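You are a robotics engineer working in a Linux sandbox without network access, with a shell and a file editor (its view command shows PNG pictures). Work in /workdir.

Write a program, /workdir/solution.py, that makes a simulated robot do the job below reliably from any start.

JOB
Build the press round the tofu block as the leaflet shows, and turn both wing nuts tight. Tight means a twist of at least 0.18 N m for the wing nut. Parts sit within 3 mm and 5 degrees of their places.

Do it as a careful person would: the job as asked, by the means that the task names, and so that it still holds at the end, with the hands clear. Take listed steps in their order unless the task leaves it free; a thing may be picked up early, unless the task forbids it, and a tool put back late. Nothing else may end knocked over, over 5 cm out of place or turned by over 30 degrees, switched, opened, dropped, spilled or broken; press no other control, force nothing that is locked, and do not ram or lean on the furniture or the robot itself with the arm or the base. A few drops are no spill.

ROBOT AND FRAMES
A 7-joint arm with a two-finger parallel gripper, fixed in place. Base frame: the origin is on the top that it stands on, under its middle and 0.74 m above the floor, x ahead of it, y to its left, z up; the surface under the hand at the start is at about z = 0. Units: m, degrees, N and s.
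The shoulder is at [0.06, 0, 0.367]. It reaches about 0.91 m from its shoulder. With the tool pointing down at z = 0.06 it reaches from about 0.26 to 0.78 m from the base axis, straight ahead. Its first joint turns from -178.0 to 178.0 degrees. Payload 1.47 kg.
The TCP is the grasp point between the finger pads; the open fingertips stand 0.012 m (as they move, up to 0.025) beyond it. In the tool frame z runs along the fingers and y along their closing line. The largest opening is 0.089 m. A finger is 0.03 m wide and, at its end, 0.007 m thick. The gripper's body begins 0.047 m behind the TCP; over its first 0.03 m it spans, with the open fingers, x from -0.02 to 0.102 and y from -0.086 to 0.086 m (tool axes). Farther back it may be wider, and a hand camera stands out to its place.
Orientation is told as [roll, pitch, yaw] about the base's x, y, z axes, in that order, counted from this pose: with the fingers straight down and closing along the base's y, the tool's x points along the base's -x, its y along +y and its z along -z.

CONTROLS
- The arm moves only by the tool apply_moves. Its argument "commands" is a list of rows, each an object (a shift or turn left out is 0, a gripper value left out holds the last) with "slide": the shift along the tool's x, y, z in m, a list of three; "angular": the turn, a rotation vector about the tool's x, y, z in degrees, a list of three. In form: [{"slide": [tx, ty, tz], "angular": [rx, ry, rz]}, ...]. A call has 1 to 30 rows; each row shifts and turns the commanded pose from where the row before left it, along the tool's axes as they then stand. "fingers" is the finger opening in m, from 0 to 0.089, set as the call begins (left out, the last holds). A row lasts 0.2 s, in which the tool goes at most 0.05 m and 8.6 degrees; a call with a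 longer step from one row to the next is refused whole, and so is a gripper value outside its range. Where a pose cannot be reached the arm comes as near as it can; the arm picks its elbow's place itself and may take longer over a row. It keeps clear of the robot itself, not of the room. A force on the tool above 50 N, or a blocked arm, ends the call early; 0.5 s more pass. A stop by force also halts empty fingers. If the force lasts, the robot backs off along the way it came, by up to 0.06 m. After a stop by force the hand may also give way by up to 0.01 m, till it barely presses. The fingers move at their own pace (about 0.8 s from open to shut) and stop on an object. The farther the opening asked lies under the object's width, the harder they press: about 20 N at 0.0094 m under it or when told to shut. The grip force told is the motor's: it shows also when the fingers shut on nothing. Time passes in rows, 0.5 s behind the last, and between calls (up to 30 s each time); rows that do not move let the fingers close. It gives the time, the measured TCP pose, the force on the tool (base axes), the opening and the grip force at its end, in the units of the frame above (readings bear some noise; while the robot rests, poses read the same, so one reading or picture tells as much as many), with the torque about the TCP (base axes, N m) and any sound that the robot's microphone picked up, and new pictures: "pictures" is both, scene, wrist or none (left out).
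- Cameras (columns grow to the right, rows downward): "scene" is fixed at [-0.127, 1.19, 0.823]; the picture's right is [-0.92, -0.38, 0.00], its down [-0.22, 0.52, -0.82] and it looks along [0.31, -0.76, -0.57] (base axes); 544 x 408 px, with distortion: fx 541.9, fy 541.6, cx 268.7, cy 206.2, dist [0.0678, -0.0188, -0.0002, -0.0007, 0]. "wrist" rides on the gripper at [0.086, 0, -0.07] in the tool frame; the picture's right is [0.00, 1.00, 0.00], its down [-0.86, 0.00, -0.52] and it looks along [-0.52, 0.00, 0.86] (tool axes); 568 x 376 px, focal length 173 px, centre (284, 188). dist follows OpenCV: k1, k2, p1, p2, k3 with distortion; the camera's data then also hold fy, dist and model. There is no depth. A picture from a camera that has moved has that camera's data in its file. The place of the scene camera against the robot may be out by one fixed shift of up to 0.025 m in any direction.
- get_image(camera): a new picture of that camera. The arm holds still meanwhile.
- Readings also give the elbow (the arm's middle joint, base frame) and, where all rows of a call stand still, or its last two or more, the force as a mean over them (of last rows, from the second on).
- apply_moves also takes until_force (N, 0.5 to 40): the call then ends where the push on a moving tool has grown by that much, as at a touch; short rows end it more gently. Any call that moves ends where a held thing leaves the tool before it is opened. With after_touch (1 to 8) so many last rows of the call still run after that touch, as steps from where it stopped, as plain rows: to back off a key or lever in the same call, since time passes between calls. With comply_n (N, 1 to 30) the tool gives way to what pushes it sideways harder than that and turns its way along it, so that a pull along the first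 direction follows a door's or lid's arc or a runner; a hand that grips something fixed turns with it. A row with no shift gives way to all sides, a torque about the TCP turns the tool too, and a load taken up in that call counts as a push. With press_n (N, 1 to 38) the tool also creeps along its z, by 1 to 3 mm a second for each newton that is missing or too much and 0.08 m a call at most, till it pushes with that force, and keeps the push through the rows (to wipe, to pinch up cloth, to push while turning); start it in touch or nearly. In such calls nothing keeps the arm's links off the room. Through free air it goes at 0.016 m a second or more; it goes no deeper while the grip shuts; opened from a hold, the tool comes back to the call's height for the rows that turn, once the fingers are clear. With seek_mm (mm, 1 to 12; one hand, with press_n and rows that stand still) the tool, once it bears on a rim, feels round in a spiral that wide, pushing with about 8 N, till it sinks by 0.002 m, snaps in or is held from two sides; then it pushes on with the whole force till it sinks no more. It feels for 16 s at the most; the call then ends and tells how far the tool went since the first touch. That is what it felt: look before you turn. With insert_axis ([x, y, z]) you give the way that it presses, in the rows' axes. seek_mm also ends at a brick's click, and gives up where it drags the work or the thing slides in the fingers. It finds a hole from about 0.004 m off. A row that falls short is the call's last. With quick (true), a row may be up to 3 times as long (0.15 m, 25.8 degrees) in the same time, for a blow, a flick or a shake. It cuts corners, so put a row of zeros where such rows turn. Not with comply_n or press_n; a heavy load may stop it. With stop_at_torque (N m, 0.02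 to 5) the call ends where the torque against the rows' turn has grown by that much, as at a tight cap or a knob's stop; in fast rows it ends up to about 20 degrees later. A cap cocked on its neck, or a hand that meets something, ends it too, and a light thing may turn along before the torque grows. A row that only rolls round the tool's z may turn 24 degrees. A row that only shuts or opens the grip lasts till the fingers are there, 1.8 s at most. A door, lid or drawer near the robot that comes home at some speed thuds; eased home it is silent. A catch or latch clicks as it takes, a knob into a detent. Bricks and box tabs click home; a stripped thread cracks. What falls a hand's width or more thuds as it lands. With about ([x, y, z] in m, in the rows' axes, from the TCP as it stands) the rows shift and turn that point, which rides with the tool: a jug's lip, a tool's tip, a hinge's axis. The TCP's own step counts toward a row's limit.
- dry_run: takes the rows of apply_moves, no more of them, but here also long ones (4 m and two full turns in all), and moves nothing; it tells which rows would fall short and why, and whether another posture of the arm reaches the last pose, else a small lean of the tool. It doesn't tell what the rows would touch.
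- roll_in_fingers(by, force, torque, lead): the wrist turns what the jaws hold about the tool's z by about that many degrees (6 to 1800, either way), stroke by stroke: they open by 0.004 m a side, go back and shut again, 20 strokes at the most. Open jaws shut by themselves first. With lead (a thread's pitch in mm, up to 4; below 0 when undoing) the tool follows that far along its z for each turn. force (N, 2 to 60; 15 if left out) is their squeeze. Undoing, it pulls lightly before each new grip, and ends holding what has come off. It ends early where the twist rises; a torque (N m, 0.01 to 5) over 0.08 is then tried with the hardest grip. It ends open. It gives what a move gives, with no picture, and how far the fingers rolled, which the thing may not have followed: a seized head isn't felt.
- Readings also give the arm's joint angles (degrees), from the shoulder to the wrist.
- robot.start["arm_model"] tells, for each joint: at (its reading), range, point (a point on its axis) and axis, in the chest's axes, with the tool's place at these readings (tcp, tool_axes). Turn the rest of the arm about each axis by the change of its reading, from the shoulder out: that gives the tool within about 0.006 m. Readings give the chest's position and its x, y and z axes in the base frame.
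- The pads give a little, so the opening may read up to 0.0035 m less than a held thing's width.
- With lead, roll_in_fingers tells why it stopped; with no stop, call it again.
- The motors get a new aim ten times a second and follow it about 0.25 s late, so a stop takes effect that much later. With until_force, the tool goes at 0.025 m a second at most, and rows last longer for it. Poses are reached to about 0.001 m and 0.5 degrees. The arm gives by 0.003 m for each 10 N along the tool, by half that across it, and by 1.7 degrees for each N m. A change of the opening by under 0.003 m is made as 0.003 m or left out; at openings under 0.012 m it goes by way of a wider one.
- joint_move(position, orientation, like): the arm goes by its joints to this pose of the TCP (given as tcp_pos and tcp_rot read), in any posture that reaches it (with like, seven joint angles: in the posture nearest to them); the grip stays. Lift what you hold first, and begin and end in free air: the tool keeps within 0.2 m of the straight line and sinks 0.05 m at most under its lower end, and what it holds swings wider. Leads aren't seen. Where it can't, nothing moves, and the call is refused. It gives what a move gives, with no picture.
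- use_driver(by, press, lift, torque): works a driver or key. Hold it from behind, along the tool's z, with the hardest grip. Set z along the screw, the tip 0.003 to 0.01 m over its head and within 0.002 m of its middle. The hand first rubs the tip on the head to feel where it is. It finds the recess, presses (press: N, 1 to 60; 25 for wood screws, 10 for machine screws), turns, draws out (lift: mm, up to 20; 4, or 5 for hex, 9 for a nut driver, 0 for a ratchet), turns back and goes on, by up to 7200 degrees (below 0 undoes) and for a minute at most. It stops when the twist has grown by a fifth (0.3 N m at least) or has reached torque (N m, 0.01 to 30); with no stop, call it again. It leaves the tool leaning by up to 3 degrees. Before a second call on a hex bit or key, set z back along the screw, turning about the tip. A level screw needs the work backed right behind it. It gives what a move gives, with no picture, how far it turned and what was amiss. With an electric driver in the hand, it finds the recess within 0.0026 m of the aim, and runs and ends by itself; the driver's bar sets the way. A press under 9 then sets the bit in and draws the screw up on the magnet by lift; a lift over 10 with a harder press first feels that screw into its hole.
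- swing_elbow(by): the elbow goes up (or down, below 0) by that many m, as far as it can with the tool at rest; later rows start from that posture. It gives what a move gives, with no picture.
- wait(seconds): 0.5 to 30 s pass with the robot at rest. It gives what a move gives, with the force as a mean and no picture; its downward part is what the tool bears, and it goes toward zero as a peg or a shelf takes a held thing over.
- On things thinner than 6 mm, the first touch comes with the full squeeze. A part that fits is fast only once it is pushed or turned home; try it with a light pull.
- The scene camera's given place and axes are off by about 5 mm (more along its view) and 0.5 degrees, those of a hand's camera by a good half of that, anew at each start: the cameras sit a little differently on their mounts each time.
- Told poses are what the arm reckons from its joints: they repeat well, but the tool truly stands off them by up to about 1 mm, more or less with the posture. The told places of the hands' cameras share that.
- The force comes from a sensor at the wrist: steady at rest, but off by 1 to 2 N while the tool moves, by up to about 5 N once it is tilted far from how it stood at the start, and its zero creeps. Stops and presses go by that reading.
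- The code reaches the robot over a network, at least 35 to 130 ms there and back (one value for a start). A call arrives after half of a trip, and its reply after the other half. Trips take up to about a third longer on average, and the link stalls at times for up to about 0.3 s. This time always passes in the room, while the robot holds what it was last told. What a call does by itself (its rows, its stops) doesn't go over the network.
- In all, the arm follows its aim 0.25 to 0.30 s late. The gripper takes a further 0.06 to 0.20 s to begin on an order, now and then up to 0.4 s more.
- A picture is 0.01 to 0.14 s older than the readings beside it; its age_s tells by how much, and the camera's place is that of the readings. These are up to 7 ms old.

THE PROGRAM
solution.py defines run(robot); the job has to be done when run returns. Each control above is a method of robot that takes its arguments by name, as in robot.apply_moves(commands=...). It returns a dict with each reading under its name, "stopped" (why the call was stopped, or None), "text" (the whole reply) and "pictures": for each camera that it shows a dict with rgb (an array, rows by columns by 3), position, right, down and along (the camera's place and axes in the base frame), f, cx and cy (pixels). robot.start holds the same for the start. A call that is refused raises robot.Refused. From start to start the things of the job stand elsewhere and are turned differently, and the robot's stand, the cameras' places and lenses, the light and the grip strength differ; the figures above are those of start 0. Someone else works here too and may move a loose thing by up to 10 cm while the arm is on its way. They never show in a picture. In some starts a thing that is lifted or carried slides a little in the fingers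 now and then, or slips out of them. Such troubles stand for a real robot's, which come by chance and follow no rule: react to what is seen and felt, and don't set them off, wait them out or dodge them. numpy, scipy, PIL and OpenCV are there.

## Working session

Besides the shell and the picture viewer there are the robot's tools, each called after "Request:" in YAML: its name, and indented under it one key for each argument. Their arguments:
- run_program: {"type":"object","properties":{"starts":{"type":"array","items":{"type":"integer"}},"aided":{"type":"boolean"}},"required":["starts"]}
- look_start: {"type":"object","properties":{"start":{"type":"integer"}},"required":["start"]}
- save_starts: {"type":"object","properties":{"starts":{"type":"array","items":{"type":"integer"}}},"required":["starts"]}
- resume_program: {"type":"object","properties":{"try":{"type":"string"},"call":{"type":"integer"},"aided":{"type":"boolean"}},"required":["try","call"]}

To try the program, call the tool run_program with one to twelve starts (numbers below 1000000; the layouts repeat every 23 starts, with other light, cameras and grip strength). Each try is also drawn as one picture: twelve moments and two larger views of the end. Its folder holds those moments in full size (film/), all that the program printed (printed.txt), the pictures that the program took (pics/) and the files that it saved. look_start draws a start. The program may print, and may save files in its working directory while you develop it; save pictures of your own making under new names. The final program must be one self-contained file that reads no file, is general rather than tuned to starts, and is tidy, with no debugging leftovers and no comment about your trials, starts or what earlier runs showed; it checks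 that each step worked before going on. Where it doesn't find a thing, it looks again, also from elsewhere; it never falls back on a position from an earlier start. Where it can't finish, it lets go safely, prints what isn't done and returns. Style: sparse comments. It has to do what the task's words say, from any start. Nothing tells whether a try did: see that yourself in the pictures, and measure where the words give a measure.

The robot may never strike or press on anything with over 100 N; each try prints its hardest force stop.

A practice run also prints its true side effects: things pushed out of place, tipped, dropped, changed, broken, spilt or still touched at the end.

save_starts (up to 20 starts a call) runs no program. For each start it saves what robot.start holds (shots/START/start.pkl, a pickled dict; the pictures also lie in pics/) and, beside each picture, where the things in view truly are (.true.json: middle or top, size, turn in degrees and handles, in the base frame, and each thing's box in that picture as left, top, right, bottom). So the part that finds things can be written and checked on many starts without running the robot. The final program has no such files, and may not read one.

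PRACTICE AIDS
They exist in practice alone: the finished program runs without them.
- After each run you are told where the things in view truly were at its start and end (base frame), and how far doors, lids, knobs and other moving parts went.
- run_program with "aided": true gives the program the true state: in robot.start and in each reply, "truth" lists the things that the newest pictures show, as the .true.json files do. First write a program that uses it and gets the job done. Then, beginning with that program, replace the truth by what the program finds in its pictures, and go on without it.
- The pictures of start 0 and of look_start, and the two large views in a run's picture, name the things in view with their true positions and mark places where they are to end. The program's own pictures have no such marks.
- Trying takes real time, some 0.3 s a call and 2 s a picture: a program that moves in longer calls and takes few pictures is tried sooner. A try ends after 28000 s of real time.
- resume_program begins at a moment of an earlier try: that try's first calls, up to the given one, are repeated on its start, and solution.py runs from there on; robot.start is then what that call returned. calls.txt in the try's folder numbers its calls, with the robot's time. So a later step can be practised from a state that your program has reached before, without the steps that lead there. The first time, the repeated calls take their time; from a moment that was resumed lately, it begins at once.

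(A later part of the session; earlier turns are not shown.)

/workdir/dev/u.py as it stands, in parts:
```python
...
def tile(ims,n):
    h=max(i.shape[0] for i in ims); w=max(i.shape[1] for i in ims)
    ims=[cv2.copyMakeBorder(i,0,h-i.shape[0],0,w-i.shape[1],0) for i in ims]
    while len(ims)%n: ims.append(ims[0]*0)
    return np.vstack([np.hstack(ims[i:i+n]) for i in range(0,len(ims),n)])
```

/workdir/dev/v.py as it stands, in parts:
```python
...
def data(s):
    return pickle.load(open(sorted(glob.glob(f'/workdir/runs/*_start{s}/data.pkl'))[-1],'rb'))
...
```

```bash
cd /workdir && cat src/c_fit.py src/d_arm.py
```

```text
# ---------------------------------------------------------------- pictures and edge fitting

class View:
    """A wrist picture with the pose of the camera that took it."""

    def __init__(self, picture, camera, tool, opening):
        self.rgb, self.camera, self.tool, self.opening = picture["rgb"], camera, tool, opening
        self.focal, self.middle = picture["f"], np.array([picture["cx"], picture["cy"]]) - 0.5
        self.tone = cv2.GaussianBlur(np.log(self.rgb.astype(np.float32) + 25), (0, 0), 0.6)
        self.clear = np.ones(self.rgb.shape[:2], np.uint8)

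    def project(self, points):
        local = (np.asarray(points) - self.camera.p) @ self.camera.R
        return self.middle + self.focal * local[..., :2] / np.maximum(local[..., 2:], 1e-4)

    def rays(self, pixels):
        flat = (np.asarray(pixels, float) - self.middle) / self.focal
        return flat @ self.camera.R[:, :2].T + self.camera.z

    def on_level(self, pixels, z):
        rays = self.rays(pixels)
        return self.camera.p + rays * (z - self.camera.p[2]) / np.minimum(rays[..., 2:], -1e-3)

    def shows(self, pixels, border=3):
        size = np.array(self.clear.shape[::-1])
        inside = np.all((pixels >= border) & (pixels <= size - 1 - border), axis=-1)
        at = np.clip(pixels, 0, size - 1).round().astype(int)
        return inside & (self.clear[at[..., 1], at[..., 0]] > 0)


def sample(image, pixels):
    pixels = np.clip(pixels, -9, 9999).astype(np.float32)
    return cv2.remap(image, pixels[..., 0], pixels[..., 1], cv2.INTER_LINEAR, borderMode=cv2.BORDER_REPLICATE)


class Edges:
    """The edge points of a posed solid that a view shows, and the picture's edges next to them."""

    def __init__(self, view, solid, pose, others, reach):
        index = solid.edges_seen_from(pose.inv()(view.camera.p))
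        points = pose(solid.points[index])
        keep = view.shows(view.project(points))
        for other, place in others:
            keep[keep] = ~other.hides(place.inv()(points[keep]), place.inv()(view.camera.p))
        self.view, self.index, self.points = view, index[keep], points[keep]
        self.pixels = view.project(self.points)
        run = view.project(self.points + solid.tangents[self.index] @ pose.R.T * MM) - self.pixels
        self.length = np.minimum(np.linalg.norm(run, axis=1), 1.5)
        self.normals = unit(run)[:, ::-1] * [1, -1]
        self.offset = self.strength = np.zeros(len(run))
        if len(run):
            self._search(unit(run), solid.kind[self.index], reach)

    def _search(self, run, kind, reach):
        steps = np.arange(-2 * reach - 4, 2 * reach + 5) / 2
        line = self.pixels[:, None] + steps[:, None] * self.normals[:, None]
        tone = sum(sample(self.view.tone, line + k * run[:, None]) for k in (-1, 0, 1)) / 3
        step = np.sqrt(((tone[:, 4:-2] - tone[:, 2:-4]) ** 2).mean(2))
        ridge = (tone[:, 3:-3] - (tone[:, 6:] + tone[:, :-6]) / 2).mean(2)
        response = np.where(kind[:, None] == STEP, step, np.maximum(ridge * kind[:, None], 0))
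        before, at, after, steps = response[:, :-2], response[:, 1:-1], response[:, 2:], steps[4:-4]
        peaks = at * ((at >= before) & (at > after))
        best = np.arange(len(at)), (np.minimum(peaks, 0.08) * np.exp(-(steps / reach) ** 2)).argmax(1)
        bend = np.maximum(2 * at[best] - before[best] - after[best], 1e-9)
        self.offset = steps[best[1]] + np.clip((after[best] - before[best]) / bend / 4, -0.25, 0.25)
        self.strength = np.clip((peaks[best] - 0.012) / 0.04, 0, 1)

    def slopes(self):
        """How many pixels each point moves across its edge for a metre along each axis."""
        camera = self.view.camera
        local = (self.points - camera.p) @ camera.R
        back = -(self.normals * local[:, :2]).sum(1, keepdims=True) / local[:, 2:]
        return np.hstack([self.normals, back]) * self.view.focal / local[:, 2:] @ camera.R.T

    def agreement(self, within=0.8):
        return self.strength * np.exp(-(self.offset / within) ** 2)


def robust_step(jacobian, offsets, weights, stiffness, pull, scale):
    step = np.zeros(len(pull))
    for _ in range(4):
        w = weights / (1 + ((offsets - jacobian @ step) / scale) ** 2) ** 2
        step = np.linalg.solve(jacobian.T * w @ jacobian + stiffness, jacobian.T * w @ offsets - stiffness @ pull)
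    return step


def nudged(pose, step):
    return Pose(pose.p + step[:3], cv2.Rodrigues(step[3:6])[0] @ pose.R)


FREE = (20, 20, 20, 30, 30, 30)
FLAT = (20, 20, 0.1, 0.01, 0.01, 30)


def fit(solid, pose, views, others=(), slack=FREE, reaches=(6, 4, 3, 2, 2), axes=np.eye(3)):
    """Moves a solid onto the pictures' edges. slack is its freedom along and about the axes (mm, degrees).

    Returns the pose and the share of its edges that the pictures bear out."""
    frame = np.kron(np.eye(2), axes)
    stiffness = frame @ np.diag((np.array(slack) * np.repeat([MM, np.pi / 180], 3)) ** -2.0) @ frame.T
    moved, score = np.zeros(6), 0.0
    for reach in reaches:
        found = [Edges(view, solid, pose, others, reach) for view in views]
        points, slopes, offsets, length, strength, agreement = (
            np.concatenate(c) for c in zip(*[(e.points, e.slopes(), e.offset, e.length, e.strength, e.agreement())
                                             for e in found]))
        if len(points) < 12:
            return pose, 0.0
        step = robust_step(np.hstack([slopes, np.cross(points - pose.p, slopes)]), offsets, length * strength,
                           stiffness, moved, reach / 2)
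        pose, moved, score = nudged(pose, step), moved + step, agreement @ length / length.sum()
    return pose, score


# ---------------------------------------------------------------- the arm

SHOULDER = np.array([0.06, 0.0, 0.367])
UPPER_ARM, FOREARM, WRIST = (0.293, 0.0525), (0.3425, 0.0775), (0.2468, 0.076)  # length and offset
TOOL_DOWN = np.diag([-1.0, 1.0, -1.0])
WIDE_OPEN = 0.089


class Failed(Exception):
    """A step didn't work."""


def pointing_down(p, camera_side):
    """The tool at p, fingers down, with its camera toward the given heading."""
    return Pose(p, turn(Z, camera_side + 180) @ TOOL_DOWN)


def around_shoulder(azimuth, radius, z):
    return SHOULDER * [1, 1, 0] + turn(Z, azimuth) @ [radius, 0, z]


def posture(tool):
    """Joint angles for a tool pose with the elbow straight up, or None where it is out of reach."""
    flange = tool.p - SHOULDER - WRIST[0] * tool.z
    upper, fore = np.hypot(*UPPER_ARM), np.hypot(*FOREARM)
    offset = unit(flange * [1, 1, 0])
    for _ in range(14):
        wrist = flange - WRIST[1] * unit(offset - tool.z * (offset @ tool.z))
        d, out = np.linalg.norm(wrist), unit(wrist * [1, 1, 0])
        if not 0.1 < d < upper + fore - 0.002:
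            return None
        slope = np.arctan2(wrist @ out, wrist[2])
        lift = slope - np.arccos((upper ** 2 + d ** 2 - fore ** 2) / (2 * upper * d)) - np.arctan2(*UPPER_ARM[::-1])
        drop = slope + np.arccos((fore ** 2 + d ** 2 - upper ** 2) / (2 * fore * d)) + np.arctan2(*FOREARM[::-1])
        forearm = out * np.sin(drop) + Z * np.cos(drop)
        offset = unit(offset + unit(forearm - tool.z * (forearm @ tool.z)))
    side, hinge = np.cross(Z, out), unit(np.cross(forearm, tool.z))
    return np.degrees([np.arctan2(out[1], out[0]), lift, 0, drop - lift,
                       np.arctan2(np.cross(side, hinge) @ forearm, side @ hinge), np.arccos(forearm @ tool.z),
                       np.arctan2(np.cross(offset, tool.x) @ tool.z, offset @ tool.x)])


def strain(tool):
    """How near a pose takes the joints to their ends: 0 at ease, 1 and more where it isn't usable."""
    joints = posture(tool)
    if joints is None:
        return np.inf
    return np.max(np.abs(joints[3:] - [90, 0, 90, 0]) / [80, 115, 68, 160])


def between(a, b, share):
    return Pose(a.p + (b.p - a.p) * share, a.R @ cv2.Rodrigues(cv2.Rodrigues(a.R.T @ b.R)[0] * share)[0])


def steps(a, b, stride=0.045, twist=8.0):
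    n = int(max(a.distance(b) / stride, a.angle(b) / twist)) + 1
    return [between(a, b, (i + 1) / n) for i in range(n)]


class Arm:
    """The robot's controls in the base frame. aim is the commanded pose, pose the measured one."""

    def __init__(self, robot):
        self.robot = robot
        self._read(robot.start)
        self.aim = self.pose

    def _read(self, reply):
        self.reply = reply
        turned = Rotation.from_euler("xyz", reply["tcp_rot"], degrees=True).as_matrix()
        self.pose = Pose(reply["tcp_pos"], turned @ TOOL_DOWN)
        self.joints, self.opening = np.array(reply["joint angles"]), reply["gripper_width"]
        self.force, self.torque = np.array(reply["ft_force"]), np.array(reply["ft_torque"])
        self.squeeze, self.stopped = reply["gripper_force"], reply["stopped"]

    def _rows(self, path):
        moves = [a.inv() @ b for a, b in zip([self.aim] + path, path)]
        return [{"slide": m.p.tolist(), "angular": Rotation.from_matrix(m.R).as_rotvec(degrees=True).tolist()}
                for m in moves]

    def follow(self, path, **options):
        """Runs through the poses, one row each. Tells whether the tool got to the last."""
        for first in range(0, len(path), 30):
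            part = path[first:first + 30]
            self._read(self.robot.apply_moves(commands=self._rows(part), **options))
            if self.stopped or self.pose.distance(part[-1]) > 5 * MM or self.pose.angle(part[-1]) > 3:
                passed = [p for a, b in zip([self.aim] + part, part) for p in steps(a, b, 0.2 * MM, 0.2)]
                self.aim = min(passed, key=lambda p: p.distance(self.pose) + MM * p.angle(self.pose))
                if self.aim.distance(self.pose) > 3 * MM or self.aim.angle(self.pose) > 2:
                    self.aim = self.pose
                return False
            self.aim = part[-1]
        return True

    def line(self, goal, stride=0.045, **options):
        return self.follow(steps(self.aim, goal, stride), **options)

    def move(self, goal, stride=0.045, **options):
        if not self.line(goal, stride, **options):
            raise Failed(f"the hand didn't get there ({self.stopped or 'out of reach'})")

    def rest(self, rows=2, **options):
        self.follow([self.aim] * rows, **options)

    def grip(self, opening):
        self.rest(1, fingers=float(np.clip(opening, 0, WIDE_OPEN)))

    def can_follow(self, poses):
        path = [p for a, b in zip([self.aim] + poses, poses) for p in steps(a, b, 0.06, 15)]
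        return len(path) <= 30 and "would fall short" not in self.robot.dry_run(commands=self._rows(path))

    def swing_to(self, goal):
        """Goes by the joints, into the elbow-up posture. For free air only."""
        joints = posture(goal)
        if joints is None:
            raise Failed("a pose is out of reach")
        angles = Rotation.from_matrix(goal.R @ TOOL_DOWN).as_euler("xyz", degrees=True)
        try:
            self._read(self.robot.joint_move(position=goal.p.tolist(), orientation=angles.tolist(),
                                             like=joints.tolist()))
        except self.robot.Refused as refusal:
            raise Failed(f"the arm can't go there ({refusal})")
        self.aim = goal
        if self.stopped or self.pose.distance(goal) > 5 * MM:
            self.aim = self.pose
            raise Failed(f"the arm stopped on its way ({self.stopped})")
```

```bash
cd /workdir && ls dev tmp runs | head -120; cat dev/v.py dev/u.py dev/common.py tmp/layouts.py
```

```text
dev:
ba.py
cal1.npy
common.py
e1.py
e2.py
e3.py
e4.py
leaf.py
lib0.py
lib1.py
m1.py
m2.py
u.py
v.py

runs:
003_start1
004_start1
005_start1
006_start0
006_start2
006_start5
006_start7
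007_start1
007_start10
007_start11
007_start12
007_start13
007_start3
007_start4
007_start6
007_start8
007_start9
008_start14
008_start15
008_start16
008_start17
008_start18
008_start19
008_start20
008_start21
008_start22

tmp:
a.png
b.png
layouts.py
m0.png
m1.png
import sys,glob,pickle,json
exec(''.join(open(f).read() for f in sorted(glob.glob('/workdir/src/*.py'))))
from u import load,loadpic,tile
np.set_printoptions(suppress=True,linewidth=200,precision=4)
def draw(view,items,scale=3,crop=None,others=(),gamma=0.7):
    im=cv2.resize((255*(view.rgb[:,:,::-1]/255.)**gamma).astype(np.uint8)*1,None,fx=scale,fy=scale,interpolation=cv2.INTER_CUBIC)
    cs,_=cv2.findContours(cv2.resize(view.clear,None,fx=scale,fy=scale),cv2.RETR_LIST,cv2.CHAIN_APPROX_SIMPLE); cv2.drawContours(im,cs,-1,(255,128,0),1)
    allp=[]
    for solid,pose in items:
        e=Edges(view,solid,pose,[o for o in list(items)+list(others) if o[1] is not pose],2)
        for p,a in zip(e.pixels,e.agreement()):
            q=(p+0.5)*scale-0.5; allp.append(q)
            cv2.circle(im,tuple((q*16).astype(int)),20,(0,int(255*a),int(255*(1-a))),-1,cv2.LINE_AA,4)
    if crop and allp:
        c=(np.min(allp,0)+np.max(allp,0))/2; im=cv2.getRectSubPix(im,(crop,crop) if np.isscalar(crop) else crop,tuple(c.round()))
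    return im
def show(p): return f"{(p.p*1000).round(1)} rpy {Rotation.from_matrix(p.R).as_euler('xyz',degrees=True).round(1)}"
def data(s):
    return pickle.load(open(sorted(glob.glob(f'/workdir/runs/*_start{s}/data.pkl'))[-1],'rb'))
def told(c):
    U,_,V=np.linalg.svd(np.stack([c['right'],c['down'],c['along']],1)); return Pose(c['position'],U@V)
import cv2,numpy as np,pickle,json,glob
def proj(c,P):
    d=np.asarray(P)-c['position']; z=d@c['along']
    return np.stack([c['cx']+c['f']*(d@c['right'])/z,c['cy']+c['f']*(d@c['down'])/z],-1)
def load(run,n,cam='wrist'):
    return pickle.load(open(glob.glob(f'/workdir/runs/{run:03d}_*')[0]+f'/{n}.pkl','rb'))['r']['pictures'][cam]
def loadpic(run,i,cam='wrist'):
    b=glob.glob(f'/workdir/runs/{run:03d}_*')[0]+f'/pics/{i:03d}_{cam}'
    c={k:(np.array(v) if isinstance(v,list) else v) for k,v in json.load(open(b+'.json')).items()}
    c['rgb']=cv2.imread(b+'.png')[:,:,::-1].copy(); return c
def ortho(c,o,ex,ey,w,h,res,gamma=1,grid=None):
    xs=np.arange(-w/2,w/2,res); ys=np.arange(h/2,-h/2,-res)
    P=np.array(o)+xs[None,:,None]*np.array(ex)+ys[:,None,None]*np.array(ey)
    uv=proj(c,P).astype(np.float32)-0.5
    im=cv2.remap(c['rgb'][:,:,::-1].copy(),uv[...,0],uv[...,1],cv2.INTER_CUBIC)
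    im=(255*(im/255.)**gamma).astype(np.uint8)
    if grid:
        ov=im.copy()
        for g in np.arange(-50,51)*grid:
            col=(0,0,255) if abs(g)<1e-9 else (0,255,255)
            x=int(round((g+w/2)/res)); y=int(round((h/2-g)/res))
            cv2.line(ov,(x,0),(x,9999),col,1); cv2.line(ov,(0,y),(9999,y),col,1)
        im=cv2.addWeighted(im,0.75,ov,0.25,0)
    return im
def d2(a): return np.array([np.cos(np.radians(a)),np.sin(np.radians(a)),0])
def facing(c,o,w,res,**k):
    v=np.array(o)-c['position']; v/=np.linalg.norm(v)
    ex=c['right']-v*(v@c['right']); ex/=np.linalg.norm(ex); ey=np.cross(ex,v)
    return ortho(c,o,-ex,-ey,w,w,res,**k)
def tile(ims,n):
    h=max(i.shape[0] for i in ims); w=max(i.shape[1] for i in ims)
    ims=[cv2.copyMakeBorder(i,0,h-i.shape[0],0,w-i.shape[1],0) for i in ims]
    while len(ims)%n: ims.append(ims[0]*0)
    return np.vstack([np.hstack(ims[i:i+n]) for i in range(0,len(ims),n)])

import pickle
np.set_printoptions(suppress=True,linewidth=200,precision=4)
def show(p): return f"{(p.p*1000).round(1)} rpy {Rotation.from_matrix(p.R).as_euler('xyz',degrees=True).round(1)}"
TRUTH={}
def note(r):
    t=r.get('truth') or []
    for n in set(x['name'] for x in t):
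        new=[x for x in t if x['name']==n]
        old=[o for o in TRUTH.get(n,[]) if all(np.linalg.norm(np.subtract(o['centre'],x['centre']))>0.005 for x in new)]
        TRUTH[n]=(new+old)[:2 if n in('wing nut','black collar') or 'side' in n else 1]
import json,pickle,numpy as np
def things(s):
    seen={}
    for c in ['scene','wrist']:
        for t in json.load(open(f'/workdir/shots/{s}/pics/000_{c}.true.json'))['things']:
            seen[(t['name'],tuple(t['centre']))]=t
    return [seen[k] for k in sorted(seen)]
if __name__=='__main__':
    names=set()
    for s in range(23):
        for t in things(s): names.add((t['name'],tuple(t['size'])))
    print(sorted(names))
    for n in ['tofu press base','tofu block','press lid','press bar','black collar','wing nut','long mould side','short mould side']:
        print(n)
        for s in range(23):
            print('  ',s,' | '.join(f"{t['centre'][0]:.2f},{t['centre'][1]:.2f},{t['centre'][2]:.3f} r{np.hypot(t['centre'][0]-.06,t['centre'][1]):.2f} y{t['yaw']:.0f} t{t['tilt']}" for t in things(s) if t['name']==n))
```

View /workdir/start0/pics/000_scene.png

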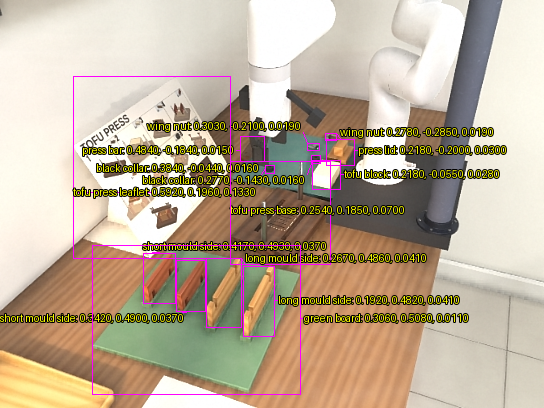

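View /workdir/start0/pics/000_wrist.png

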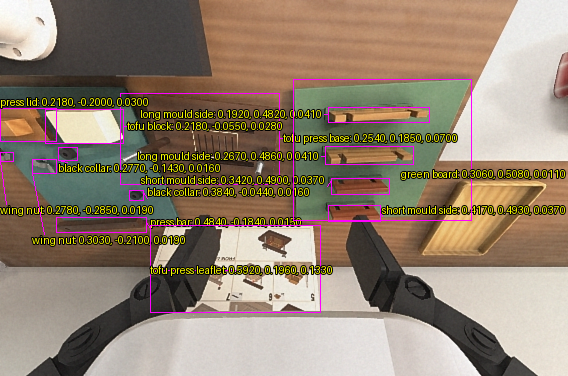

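```bash
cd /workdir && cat dev/e4.py dev/ba.py; python3 tmp/layouts.py
```

```text
def run(robot):
    a=Arm(robot); note(robot.start); D=[]
    def pic(tag):
        r=robot.get_image(camera='wrist'); note(r); D.append(dict(tag=tag,pic=r['pictures']['wrist'],w=a.opening,p=a.pose.p,R=a.pose.R))
    def go(T):
        try: a.swing_to(T)
        except Failed as e: print('FAILED',show(T),e); return False
        d=abs(a.joints-posture(T)).max()
        if d>25: print('posture',show(T),a.joints,posture(T).round())
        return True
    az=heading(a.pose.p-SHOULDER)
    a.line(a.aim.at_height(0.33)); pic('start')
    for z in range(90,-121,-35):
        T=pointing_down(around_shoulder(z,0.36,0.32),z+70); T=T@Pose(R=turn(Y,12))
        if go(T): pic('survey')
    b=TRUTH['tofu press base'][0]; c=np.array(b['centre']); az=heading(c-SHOULDER)
    ys=sorted([b['yaw']+90,b['yaw']-90],key=lambda y:abs(wrap(y-az)))
    go(pointing_down(around_shoulder(az,0.36,0.3),az))
    for k,(y,z,w) in enumerate([(az-100,0.19,0.089),(az+100,0.19,0.05),(ys[0],0.19,0.02)]):
        if go(pointing_down([c[0],c[1],z],y)): a.grip(w); pic('base')
    for z,w in [(0.12,0.03),(0.075,0.07)]:
        a.line(a.aim.at_height(z),fingers=w); a.rest(1); pic('base')
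    a.line(a.aim.at_height(0.22),fingers=0.089)
    for n in ['tofu block','press lid','press bar','black collar','wing nut','long mould side','short mould side']:
        for t in list(TRUTH.get(n,[])):
            c=np.array(t['centre']); az=heading(c-SHOULDER)
            y=az if 'side' not in n else min([t['yaw'],t['yaw']+180],key=lambda y:abs(wrap(y-az)))
            r=np.clip(np.linalg.norm((c-SHOULDER)[:2]),0.2,0.70)
            if go(pointing_down(around_shoulder(az,r,0.22),y)):
                pic('high '+n)
                if not a.line(a.aim.at_height(c[2]+0.085)): print(n,'short',a.reply['text'][-200:])
                pic(n); a.line(a.aim.at_height(0.22))
    pickle.dump(dict(D=D,truth=TRUTH),open('data.pkl','wb'))
from u import *
from scipy.optimize import least_squares
from scipy.spatial.transform import Rotation as Rot
def fix(c,x):
    M=np.stack([c['right'],c['down'],c['along']],1); U,_,V=np.linalg.svd(M); M=U@V
    N=M@Rot.from_rotvec(x[3:6]).as_matrix()
    o=dict(c); o.update(position=c['position']+M@x[:3],right=N[:,0],down=N[:,1],along=N[:,2])
    if len(x)>6: o['f']=c['f']*(1+x[6])
    return o
def rays(c,uv):
    r=c['along']+c['right']*((uv[:,:1]-c['cx'])/c['f'])+c['down']*((uv[:,1:]-c['cy'])/c['f'])
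    return r/np.linalg.norm(r,axis=1,keepdims=True)
def calib(cs,n=6):
    sift=cv2.SIFT_create(contrastThreshold=0.02); F=[]
    for c in cs:
        g=cv2.cvtColor(c['rgb'],cv2.COLOR_RGB2GRAY); m=np.zeros_like(g); m[:220]=255
        k,d=sift.detectAndCompute(g,m); F.append((np.array([p.pt for p in k])+0.25,d))
    pairs=[]
    for i in range(len(cs)):
        for j in range(i):
            if np.linalg.norm(cs[i]['position']-cs[j]['position'])<0.02 or F[i][1] is None or F[j][1] is None or len(F[j][1])<2: continue
            ms=[a for a,b in cv2.BFMatcher().knnMatch(F[i][1],F[j][1],k=2) if a.distance<0.7*b.distance]
            if len(ms)>3: pairs.append([i,j,F[i][0][[m.queryIdx for m in ms]],F[j][0][[m.trainIdx for m in ms]]])
    def res(x,split=False):
        cc=[fix(c,x) for c in cs]; out=[]
        for i,j,a,b in pairs:
            ra,rb=rays(cc[i],a),rays(cc[j],b); t=cc[i]['position']-cc[j]['position']
            e=np.cross(ra,rb)@t
            out.append(173*e/np.sqrt((np.cross(ra,t)**2).sum(1)+(np.cross(rb,t)**2).sum(1)))
        return out if split else np.concatenate(out)
    x=np.zeros(n)
    for s in [4,2,1,0.5,0.3]:
        for p,r in zip(pairs,res(x,True)):
            k=abs(r)<s*4; p[2],p[3]=p[2][k],p[3][k]
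        o=least_squares(res,x,loss='cauchy',f_scale=s,x_scale=0.01); x=o.x
    print(len(o.fun),np.median(abs(o.fun)),(x*1000).round(2),(1000*0.3*np.sqrt(np.diag(np.linalg.inv(o.jac.T@o.jac)))).round(2))
    return x
if __name__=='__main__':
    cs=[load(4,n) for n in [f'base{i}' for i in range(5)]+[f'baseY{i}' for i in range(5)]+['side0','side5']+[f'nut{i}' for i in range(2,8)]+[f'bar{i}' for i in range(5)]+['g89']]+[load(3,n) for n in ['leafA0','leafA1','leafA2','leafB2','leafB1','leafB0','base0','base1']]
    calib(cs,7); np.save('cal1.npy',calib(cs))
[('black collar', (0.024, 0.024, 0.012)), ('green board', (0.32, 0.32, 0.022)), ('long mould side', (0.15, 0.01, 0.062)), ('press bar', (0.236, 0.03, 0.016)), ('press lid', (0.092, 0.06, 0.04)), ('short mould side', (0.11, 0.01, 0.054)), ('teal board', (0.32, 0.32, 0.01)), ('tofu block', (0.088, 0.056, 0.036)), ('tofu press base', (0.24, 0.16, 0.14)), ('tofu press leaflet', (0.42, 0.193, 0.265)), ('wing nut', (0.042, 0.018, 0.022))]
tofu press base
   0 0.25,0.18,0.070 r0.27 y84 t0
   1 0.34,0.23,0.070 r0.36 y-92 t0
   2 0.52,0.02,0.070 r0.46 y-135 t0
   3 0.29,0.32,0.070 r0.40 y-93 t0
   4 0.32,0.29,0.070 r0.39 y-12 t0
   5 0.29,-0.32,0.070 r0.39 y178 t0
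   6 0.31,0.29,0.070 r0.38 y-18 t0
   7 0.34,-0.22,0.070 r0.35 y-90 t0
   8 0.35,0.28,0.070 r0.40 y-91 t0
   9 0.28,0.30,0.070 r0.37 y-106 t0
   10 0.34,0.17,0.070 r0.32 y-172 t0
   11 0.34,0.28,0.070 r0.39 y-83 t0
   12 0.30,0.33,0.070 r0.41 y-89 t0
   13 0.33,0.30,0.070 r0.40 y-87 t0
   14 0.41,-0.01,0.070 r0.35 y-130 t0
   15 0.34,-0.32,0.070 r0.42 y179 t0
   16 0.30,0.29,0.070 r0.37 y-88 t0
   17 0.30,0.25,0.070 r0.35 y-88 t0
   18 0.34,0.28,0.070 r0.40 y-88 t0
   19 0.46,0.06,0.070 r0.40 y-148 t0
   20 0.37,0.29,0.070 r0.42 y-95 t0
   21 0.32,0.24,0.070 r0.36 y-6 t0
   22 0.49,0.04,0.070 r0.43 y-136 t0
tofu block
   0 0.22,-0.06,0.028 r0.17 y-90 t0
   1 0.20,0.00,0.028 r0.14 y-94 t0
   2 0.26,-0.03,0.028 r0.21 y27 t0
   3 0.24,0.13,0.028 r0.22 y-156 t0
   4 0.21,0.07,0.028 r0.17 y-91 t0
   5 -0.01,-0.25,0.028 r0.26 y-8 t0
   6 0.23,0.06,0.028 r0.18 y-104 t0
   7 0.19,-0.42,0.028 r0.44 y18 t0
   8 0.21,0.04,0.028 r0.16 y-89 t0
   9 0.23,0.09,0.028 r0.19 y175 t0
   10 0.24,-0.05,0.028 r0.18 y123 t0
   11 0.24,0.06,0.028 r0.19 y129 t0
   12 0.21,0.10,0.028 r0.18 y-89 t0
   13 0.20,0.03,0.028 r0.14 y-90 t0
   14 0.17,-0.17,0.028 r0.20 y152 t0
   15 0.11,-0.22,0.028 r0.22 y179 t0
   16 0.25,0.02,0.028 r0.19 y42 t0
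   17 0.20,-0.01,0.028 r0.14 y-90 t0
   18 0.21,0.05,0.028 r0.16 y-92 t0
   19 0.27,-0.07,0.028 r0.22 y39 t0
   20 0.20,0.04,0.028 r0.15 y-89 t0
   21 0.24,-0.27,0.024 r0.32 y-172 t12
   22 0.27,-0.02,0.028 r0.21 y29 t0
press lid
   0 0.22,-0.20,0.030 r0.25 y-90 t0
   1 0.19,-0.14,0.030 r0.20 y-94 t0
   2 0.12,-0.19,0.030 r0.20 y-102 t0
   3 0.22,-0.02,0.030 r0.16 y-92 t0
   4 0.21,-0.08,0.030 r0.17 y-91 t0
   5 -0.18,-0.24,0.030 r0.34 y26 t0
   6 0.22,-0.10,0.030 r0.19 y-90 t0
   7 0.21,-0.55,0.030 r0.57 y-35 t0
   8 0.26,-0.21,0.028 r0.29 y-51 t9
   9 0.21,-0.12,0.030 r0.19 y-87 t0
   10 0.21,-0.25,0.030 r0.30 y-16 t0
   11 0.22,-0.09,0.030 r0.18 y-80 t0
   12 0.23,-0.08,0.030 r0.19 y34 t0
   13 0.23,-0.13,0.030 r0.21 y-8 t0
   14 0.02,-0.29,0.030 r0.29 y-133 t0
   15 -0.09,-0.24,0.030 r0.28 y-163 t0
   16 0.24,-0.11,0.030 r0.21 y100 t0
   17 0.23,-0.24,0.030 r0.29 y-47 t0
   18 0.23,-0.12,0.030 r0.21 y0 t0
   19 0.10,-0.23,0.030 r0.23 y28 t0
   20 0.22,-0.13,0.030 r0.21 y-127 t0
   21 0.25,-0.11,0.030 r0.22 y-95 t0
   22 0.20,-0.12,0.030 r0.18 y-110 t0
press bar
   0 0.48,-0.18,0.015 r0.46 y96 t16
   1 0.39,-0.09,0.018 r0.34 y-94 t0
   2 0.33,-0.22,0.018 r0.35 y-137 t0
   3 0.48,-0.02,0.016 r0.42 y105 t10
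   4 0.46,-0.09,0.018 r0.41 y14 t0
   5 0.02,-0.39,0.018 r0.39 y166 t0
   6 0.41,-0.03,0.018 r0.35 y-90 t0
   7 0.45,-0.55,0.018 r0.67 y16 t5
   8 0.41,-0.03,0.018 r0.35 y-89 t0
   9 0.43,-0.06,0.018 r0.38 y132 t0
   10 0.38,-0.17,0.018 r0.37 y78 t0
   11 0.40,-0.03,0.018 r0.35 y-92 t0
   12 0.40,0.03,0.018 r0.35 y-89 t0
   13 0.44,-0.09,0.018 r0.39 y-67 t0
   14 0.27,-0.39,0.018 r0.44 y131 t0
   15 0.04,-0.49,0.017 r0.49 y69 t4
   16 0.41,-0.03,0.018 r0.35 y-90 t0
   17 0.39,-0.08,0.018 r0.34 y-90 t0
   18 0.41,-0.12,0.018 r0.36 y64 t0
   19 0.32,-0.25,0.018 r0.36 y-136 t0
   20 0.47,-0.09,0.017 r0.42 y-22 t4
   21 0.42,-0.06,0.018 r0.36 y93 t0
   22 0.32,-0.28,0.018 r0.38 y-166 t0
black collar
   0 0.28,-0.14,0.016 r0.26 y-113 t0 | 0.38,-0.04,0.016 r0.33 y7 t0
   1 0.32,0.07,0.016 r0.27 y144 t0 | 0.44,-0.16,0.016 r0.41 y-163 t0
   2 0.38,-0.09,0.016 r0.34 y144 t0 | 0.41,-0.25,0.011 r0.43 y51 t90
   3 0.29,-0.03,0.016 r0.23 y-22 t0 | 0.34,0.11,0.016 r0.30 y-54 t0
   4 0.27,0.01,0.016 r0.21 y148 t0 | 0.29,0.13,0.016 r0.26 y63 t0
   5 -0.16,-0.31,0.016 r0.38 y-9 t0 | 0.07,-0.28,0.016 r0.28 y-152 t0
   6 0.28,-0.07,0.016 r0.23 y-88 t0 | 0.37,0.06,0.016 r0.32 y171 t0
   7 0.27,-0.69,0.016 r0.73 y-63 t0 | 0.28,-0.40,0.016 r0.46 y-106 t0
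   8 0.28,0.09,0.016 r0.23 y-13 t0 | 0.36,0.03,0.016 r0.30 y-16 t0
   9 0.27,-0.06,0.016 r0.22 y9 t0 | 0.37,0.10,0.016 r0.32 y176 t0
   10 0.32,0.02,0.016 r0.26 y110 t0 | 0.49,-0.08,0.006 r0.44 y-91 t0
   11 0.35,0.06,0.016 r0.29 y-40 t0 | 0.45,0.01,0.016 r0.39 y-112 t0
   12 0.27,0.11,0.016 r0.24 y-173 t0 | 0.46,0.06,0.016 r0.40 y22 t0
   13 0.30,0.10,0.016 r0.26 y170 t0 | 0.30,-0.00,0.016 r0.24 y-90 t0
   14 0.14,-0.24,0.016 r0.25 y83 t0 | 0.31,-0.14,0.016 r0.29 y56 t0
   15 -0.06,-0.46,0.016 r0.47 y-151 t0 | 0.15,-0.39,0.016 r0.40 y-175 t0
   16 0.32,0.10,0.016 r0.28 y-60 t0 | 0.34,-0.03,0.016 r0.28 y-121 t0
   17 0.28,0.07,0.016 r0.23 y132 t0 | 0.50,-0.07,0.006 r0.45 y143 t0
   18 0.27,-0.01,0.016 r0.21 y-92 t0 | 0.28,0.12,0.016 r0.25 y-60 t0
   19 0.32,-0.17,0.016 r0.31 y-42 t0 | 0.39,-0.11,0.016 r0.35 y-118 t0
   20 0.27,-0.01,0.016 r0.21 y47 t0 | 0.36,0.11,0.016 r0.32 y-120 t0
   21 0.26,0.01,0.016 r0.20 y48 t0 | 0.41,-0.26,0.006 r0.44 y-150 t0
   22 0.29,-0.14,0.016 r0.27 y-138 t0 | 0.40,-0.09,0.016 r0.35 y-46 t0
wing nut
   0 0.28,-0.28,0.019 r0.36 y-115 t90 | 0.30,-0.21,0.019 r0.32 y61 t90
   1 0.27,-0.01,0.019 r0.21 y-97 t90 | 0.33,-0.04,0.019 r0.27 y-44 t90
   2 0.16,-0.30,0.009 r0.32 y-84 t101 | 0.26,-0.15,0.019 r0.25 y-72 t90
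   3 0.34,-0.16,0.009 r0.32 y-170 t90 | 0.38,-0.04,0.019 r0.32 y-45 t90
   4 0.34,-0.18,0.009 r0.34 y69 t90 | 0.48,-0.00,0.009 r0.42 y-97 t90
   5 -0.20,-0.35,0.009 r0.44 y3 t89 | -0.09,-0.49,0.011 r0.51 y179 t0
   6 0.33,-0.18,0.019 r0.33 y-141 t90 | 0.36,-0.04,0.019 r0.31 y-132 t90
   7 0.30,-0.47,0.019 r0.52 y93 t90 | 0.32,-0.68,0.019 r0.73 y17 t90
   8 0.31,-0.08,0.019 r0.26 y120 t90 | 0.46,-0.08,0.019 r0.41 y-127 t90
   9 0.31,-0.09,0.021 r0.27 y-87 t0 | 0.41,-0.20,0.019 r0.40 y103 t90
   10 0.27,-0.18,0.019 r0.28 y-150 t90 | 0.45,-0.20,0.019 r0.44 y6 t90
   11 0.32,-0.02,0.019 r0.26 y45 t90 | 0.48,-0.06,0.009 r0.42 y127 t90
   12 0.36,-0.14,0.009 r0.33 y105 t88 | 0.46,-0.06,0.019 r0.41 y126 t90
   13 0.31,-0.04,0.019 r0.25 y11 t90 | 0.33,-0.18,0.019 r0.33 y64 t90
   14 0.08,-0.34,0.019 r0.34 y34 t90 | 0.14,-0.43,0.009 r0.43 y-97 t90
   15 -0.04,-0.39,0.019 r0.40 y-115 t90 | 0.07,-0.32,0.019 r0.32 y-93 t90
   16 0.27,-0.21,0.008 r0.30 y-10 t125 | 0.31,-0.09,0.019 r0.27 y27 t90
   17 0.35,-0.12,0.019 r0.32 y-96 t90 | 0.39,-0.25,0.009 r0.42 y-96 t88
   18 0.31,0.03,0.019 r0.25 y84 t90 | 0.31,-0.07,0.021 r0.26 y-92 t0
   19 0.20,-0.35,0.019 r0.38 y-86 t90 | 0.28,-0.21,0.019 r0.30 y-172 t90
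   20 0.26,-0.22,0.009 r0.30 y-112 t90 | 0.38,-0.21,0.009 r0.38 y97 t89
   21 0.33,-0.25,0.009 r0.37 y116 t89 | 0.34,-0.09,0.019 r0.29 y165 t90
   22 0.14,-0.29,0.009 r0.30 y-130 t90 | 0.25,-0.19,0.019 r0.27 y100 t90
long mould side
   0 0.19,0.48,0.041 r0.50 y-87 t0 | 0.27,0.49,0.041 r0.53 y-87 t0
   1 0.19,0.51,0.041 r0.53 y-89 t0 | 0.26,0.51,0.041 r0.55 y-89 t0
   2 0.61,0.34,0.041 r0.65 y-138 t0 | 0.66,0.29,0.041 r0.67 y-138 t0
   3 0.19,0.62,0.041 r0.64 y-92 t0 | 0.27,0.62,0.041 r0.66 y-92 t0
   4 0.19,0.57,0.041 r0.59 y-89 t0 | 0.27,0.57,0.041 r0.61 y-89 t0
   5 0.57,-0.27,0.041 r0.58 y-180 t0 | 0.57,-0.20,0.041 r0.55 y-180 t0
   6 0.19,0.58,0.041 r0.60 y-92 t0 | 0.27,0.58,0.041 r0.62 y-92 t0
   7 0.20,0.07,0.041 r0.15 y-91 t0 | 0.27,0.07,0.041 r0.22 y-91 t0
   8 0.20,0.56,0.041 r0.58 y-90 t0 | 0.27,0.56,0.041 r0.60 y-90 t0
   9 0.20,0.60,0.041 r0.62 y-90 t0 | 0.27,0.60,0.041 r0.64 y-90 t0
   10 0.20,0.52,0.041 r0.54 y-90 t0 | 0.27,0.52,0.041 r0.56 y-90 t0
   11 0.20,0.57,0.041 r0.59 y-90 t0 | 0.27,0.57,0.041 r0.61 y-90 t0
   12 0.20,0.62,0.041 r0.64 y-90 t0 | 0.27,0.62,0.041 r0.66 y-90 t0
   13 0.20,0.59,0.041 r0.61 y-89 t0 | 0.27,0.59,0.041 r0.63 y-89 t0
   14 0.56,0.29,0.041 r0.58 y-136 t0 | 0.61,0.24,0.041 r0.60 y-136 t0
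   15 0.67,-0.27,0.041 r0.67 y-180 t0 | 0.67,-0.20,0.041 r0.64 y-180 t0
   16 0.20,0.57,0.041 r0.59 y-90 t0 | 0.27,0.57,0.041 r0.61 y-90 t0
   17 0.20,0.54,0.041 r0.56 y-89 t0 | 0.27,0.54,0.041 r0.58 y-89 t0
   18 0.19,0.58,0.041 r0.60 y-91 t0 | 0.27,0.58,0.041 r0.62 y-91 t0
   19 0.61,0.33,0.041 r0.65 y-135 t0 | 0.67,0.28,0.041 r0.67 y-135 t0
   20 0.20,0.57,0.041 r0.59 y-90 t0 | 0.27,0.57,0.041 r0.61 y-90 t0
   21 0.20,0.52,0.041 r0.54 y-90 t0 | 0.27,0.52,0.041 r0.56 y-90 t0
   22 0.61,0.33,0.041 r0.65 y-135 t0 | 0.67,0.28,0.041 r0.67 y-135 t0
short mould side
   0 0.34,0.49,0.037 r0.57 y-87 t0 | 0.42,0.49,0.037 r0.61 y-87 t0
   1 0.34,0.51,0.037 r0.58 y-89 t0 | 0.41,0.52,0.037 r0.62 y-89 t0
   2 0.71,0.23,0.037 r0.69 y-138 t0 | 0.76,0.18,0.037 r0.72 y-138 t0
   3 0.34,0.62,0.037 r0.68 y-92 t0 | 0.42,0.62,0.037 r0.71 y-92 t0
   4 0.34,0.57,0.037 r0.64 y-89 t0 | 0.42,0.58,0.037 r0.68 y-89 t0
   5 0.57,-0.42,0.037 r0.66 y-180 t0 | 0.57,-0.35,0.037 r0.62 y-180 t0
   6 0.34,0.58,0.037 r0.65 y-92 t0 | 0.42,0.58,0.037 r0.68 y-92 t0
   7 0.35,0.07,0.037 r0.29 y-91 t0 | 0.42,0.06,0.037 r0.37 y-91 t0
   8 0.35,0.56,0.037 r0.63 y-90 t0 | 0.42,0.56,0.037 r0.67 y-90 t0
   9 0.35,0.60,0.037 r0.67 y-90 t0 | 0.42,0.60,0.037 r0.70 y-90 t0
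   10 0.35,0.52,0.037 r0.59 y-90 t0 | 0.42,0.52,0.037 r0.63 y-90 t0
   11 0.35,0.57,0.037 r0.64 y-90 t0 | 0.42,0.57,0.037 r0.68 y-90 t0
   12 0.35,0.62,0.037 r0.68 y-90 t0 | 0.42,0.62,0.037 r0.72 y-90 t0
   13 0.35,0.59,0.037 r0.66 y-89 t0 | 0.42,0.59,0.037 r0.70 y-89 t0
   14 0.66,0.18,0.037 r0.63 y-136 t0 | 0.72,0.13,0.037 r0.67 y-136 t0
   15 0.67,-0.42,0.037 r0.74 y-180 t0 | 0.67,-0.35,0.037 r0.70 y-180 t0
   16 0.35,0.57,0.037 r0.64 y-90 t0 | 0.42,0.57,0.037 r0.68 y-90 t0
   17 0.35,0.54,0.037 r0.61 y-89 t0 | 0.42,0.54,0.037 r0.65 y-89 t0
   18 0.34,0.58,0.037 r0.64 y-91 t0 | 0.42,0.58,0.037 r0.68 y-91 t0
   19 0.72,0.23,0.037 r0.70 y-135 t0 | 0.77,0.17,0.037 r0.73 y-135 t0
   20 0.35,0.57,0.037 r0.64 y-90 t0 | 0.42,0.57,0.037 r0.68 y-90 t0
   21 0.35,0.52,0.037 r0.59 y-90 t0 | 0.42,0.52,0.037 r0.63 y-90 t0
   22 0.72,0.23,0.037 r0.70 y-135 t0 | 0.77,0.17,0.037 r0.73 y-135 t0
```

```bash
cd /workdir/dev && cat > t1.py <<'E'
from v import *
ims=[]
for s in [0,5]:
    D=[d for d in data(s)['D'] if d['tag']=='base']
    for d in [D[0],D[2],D[3],D[4]]: ims.append(d['pic']['rgb'][:,:,::-1])
cv2.imwrite('../tmp/a.png',tile([ims[i] for i in [0,4,1,5,2,6,3,7]],2))
E
python3 t1.py
```

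```text
(no output)
```

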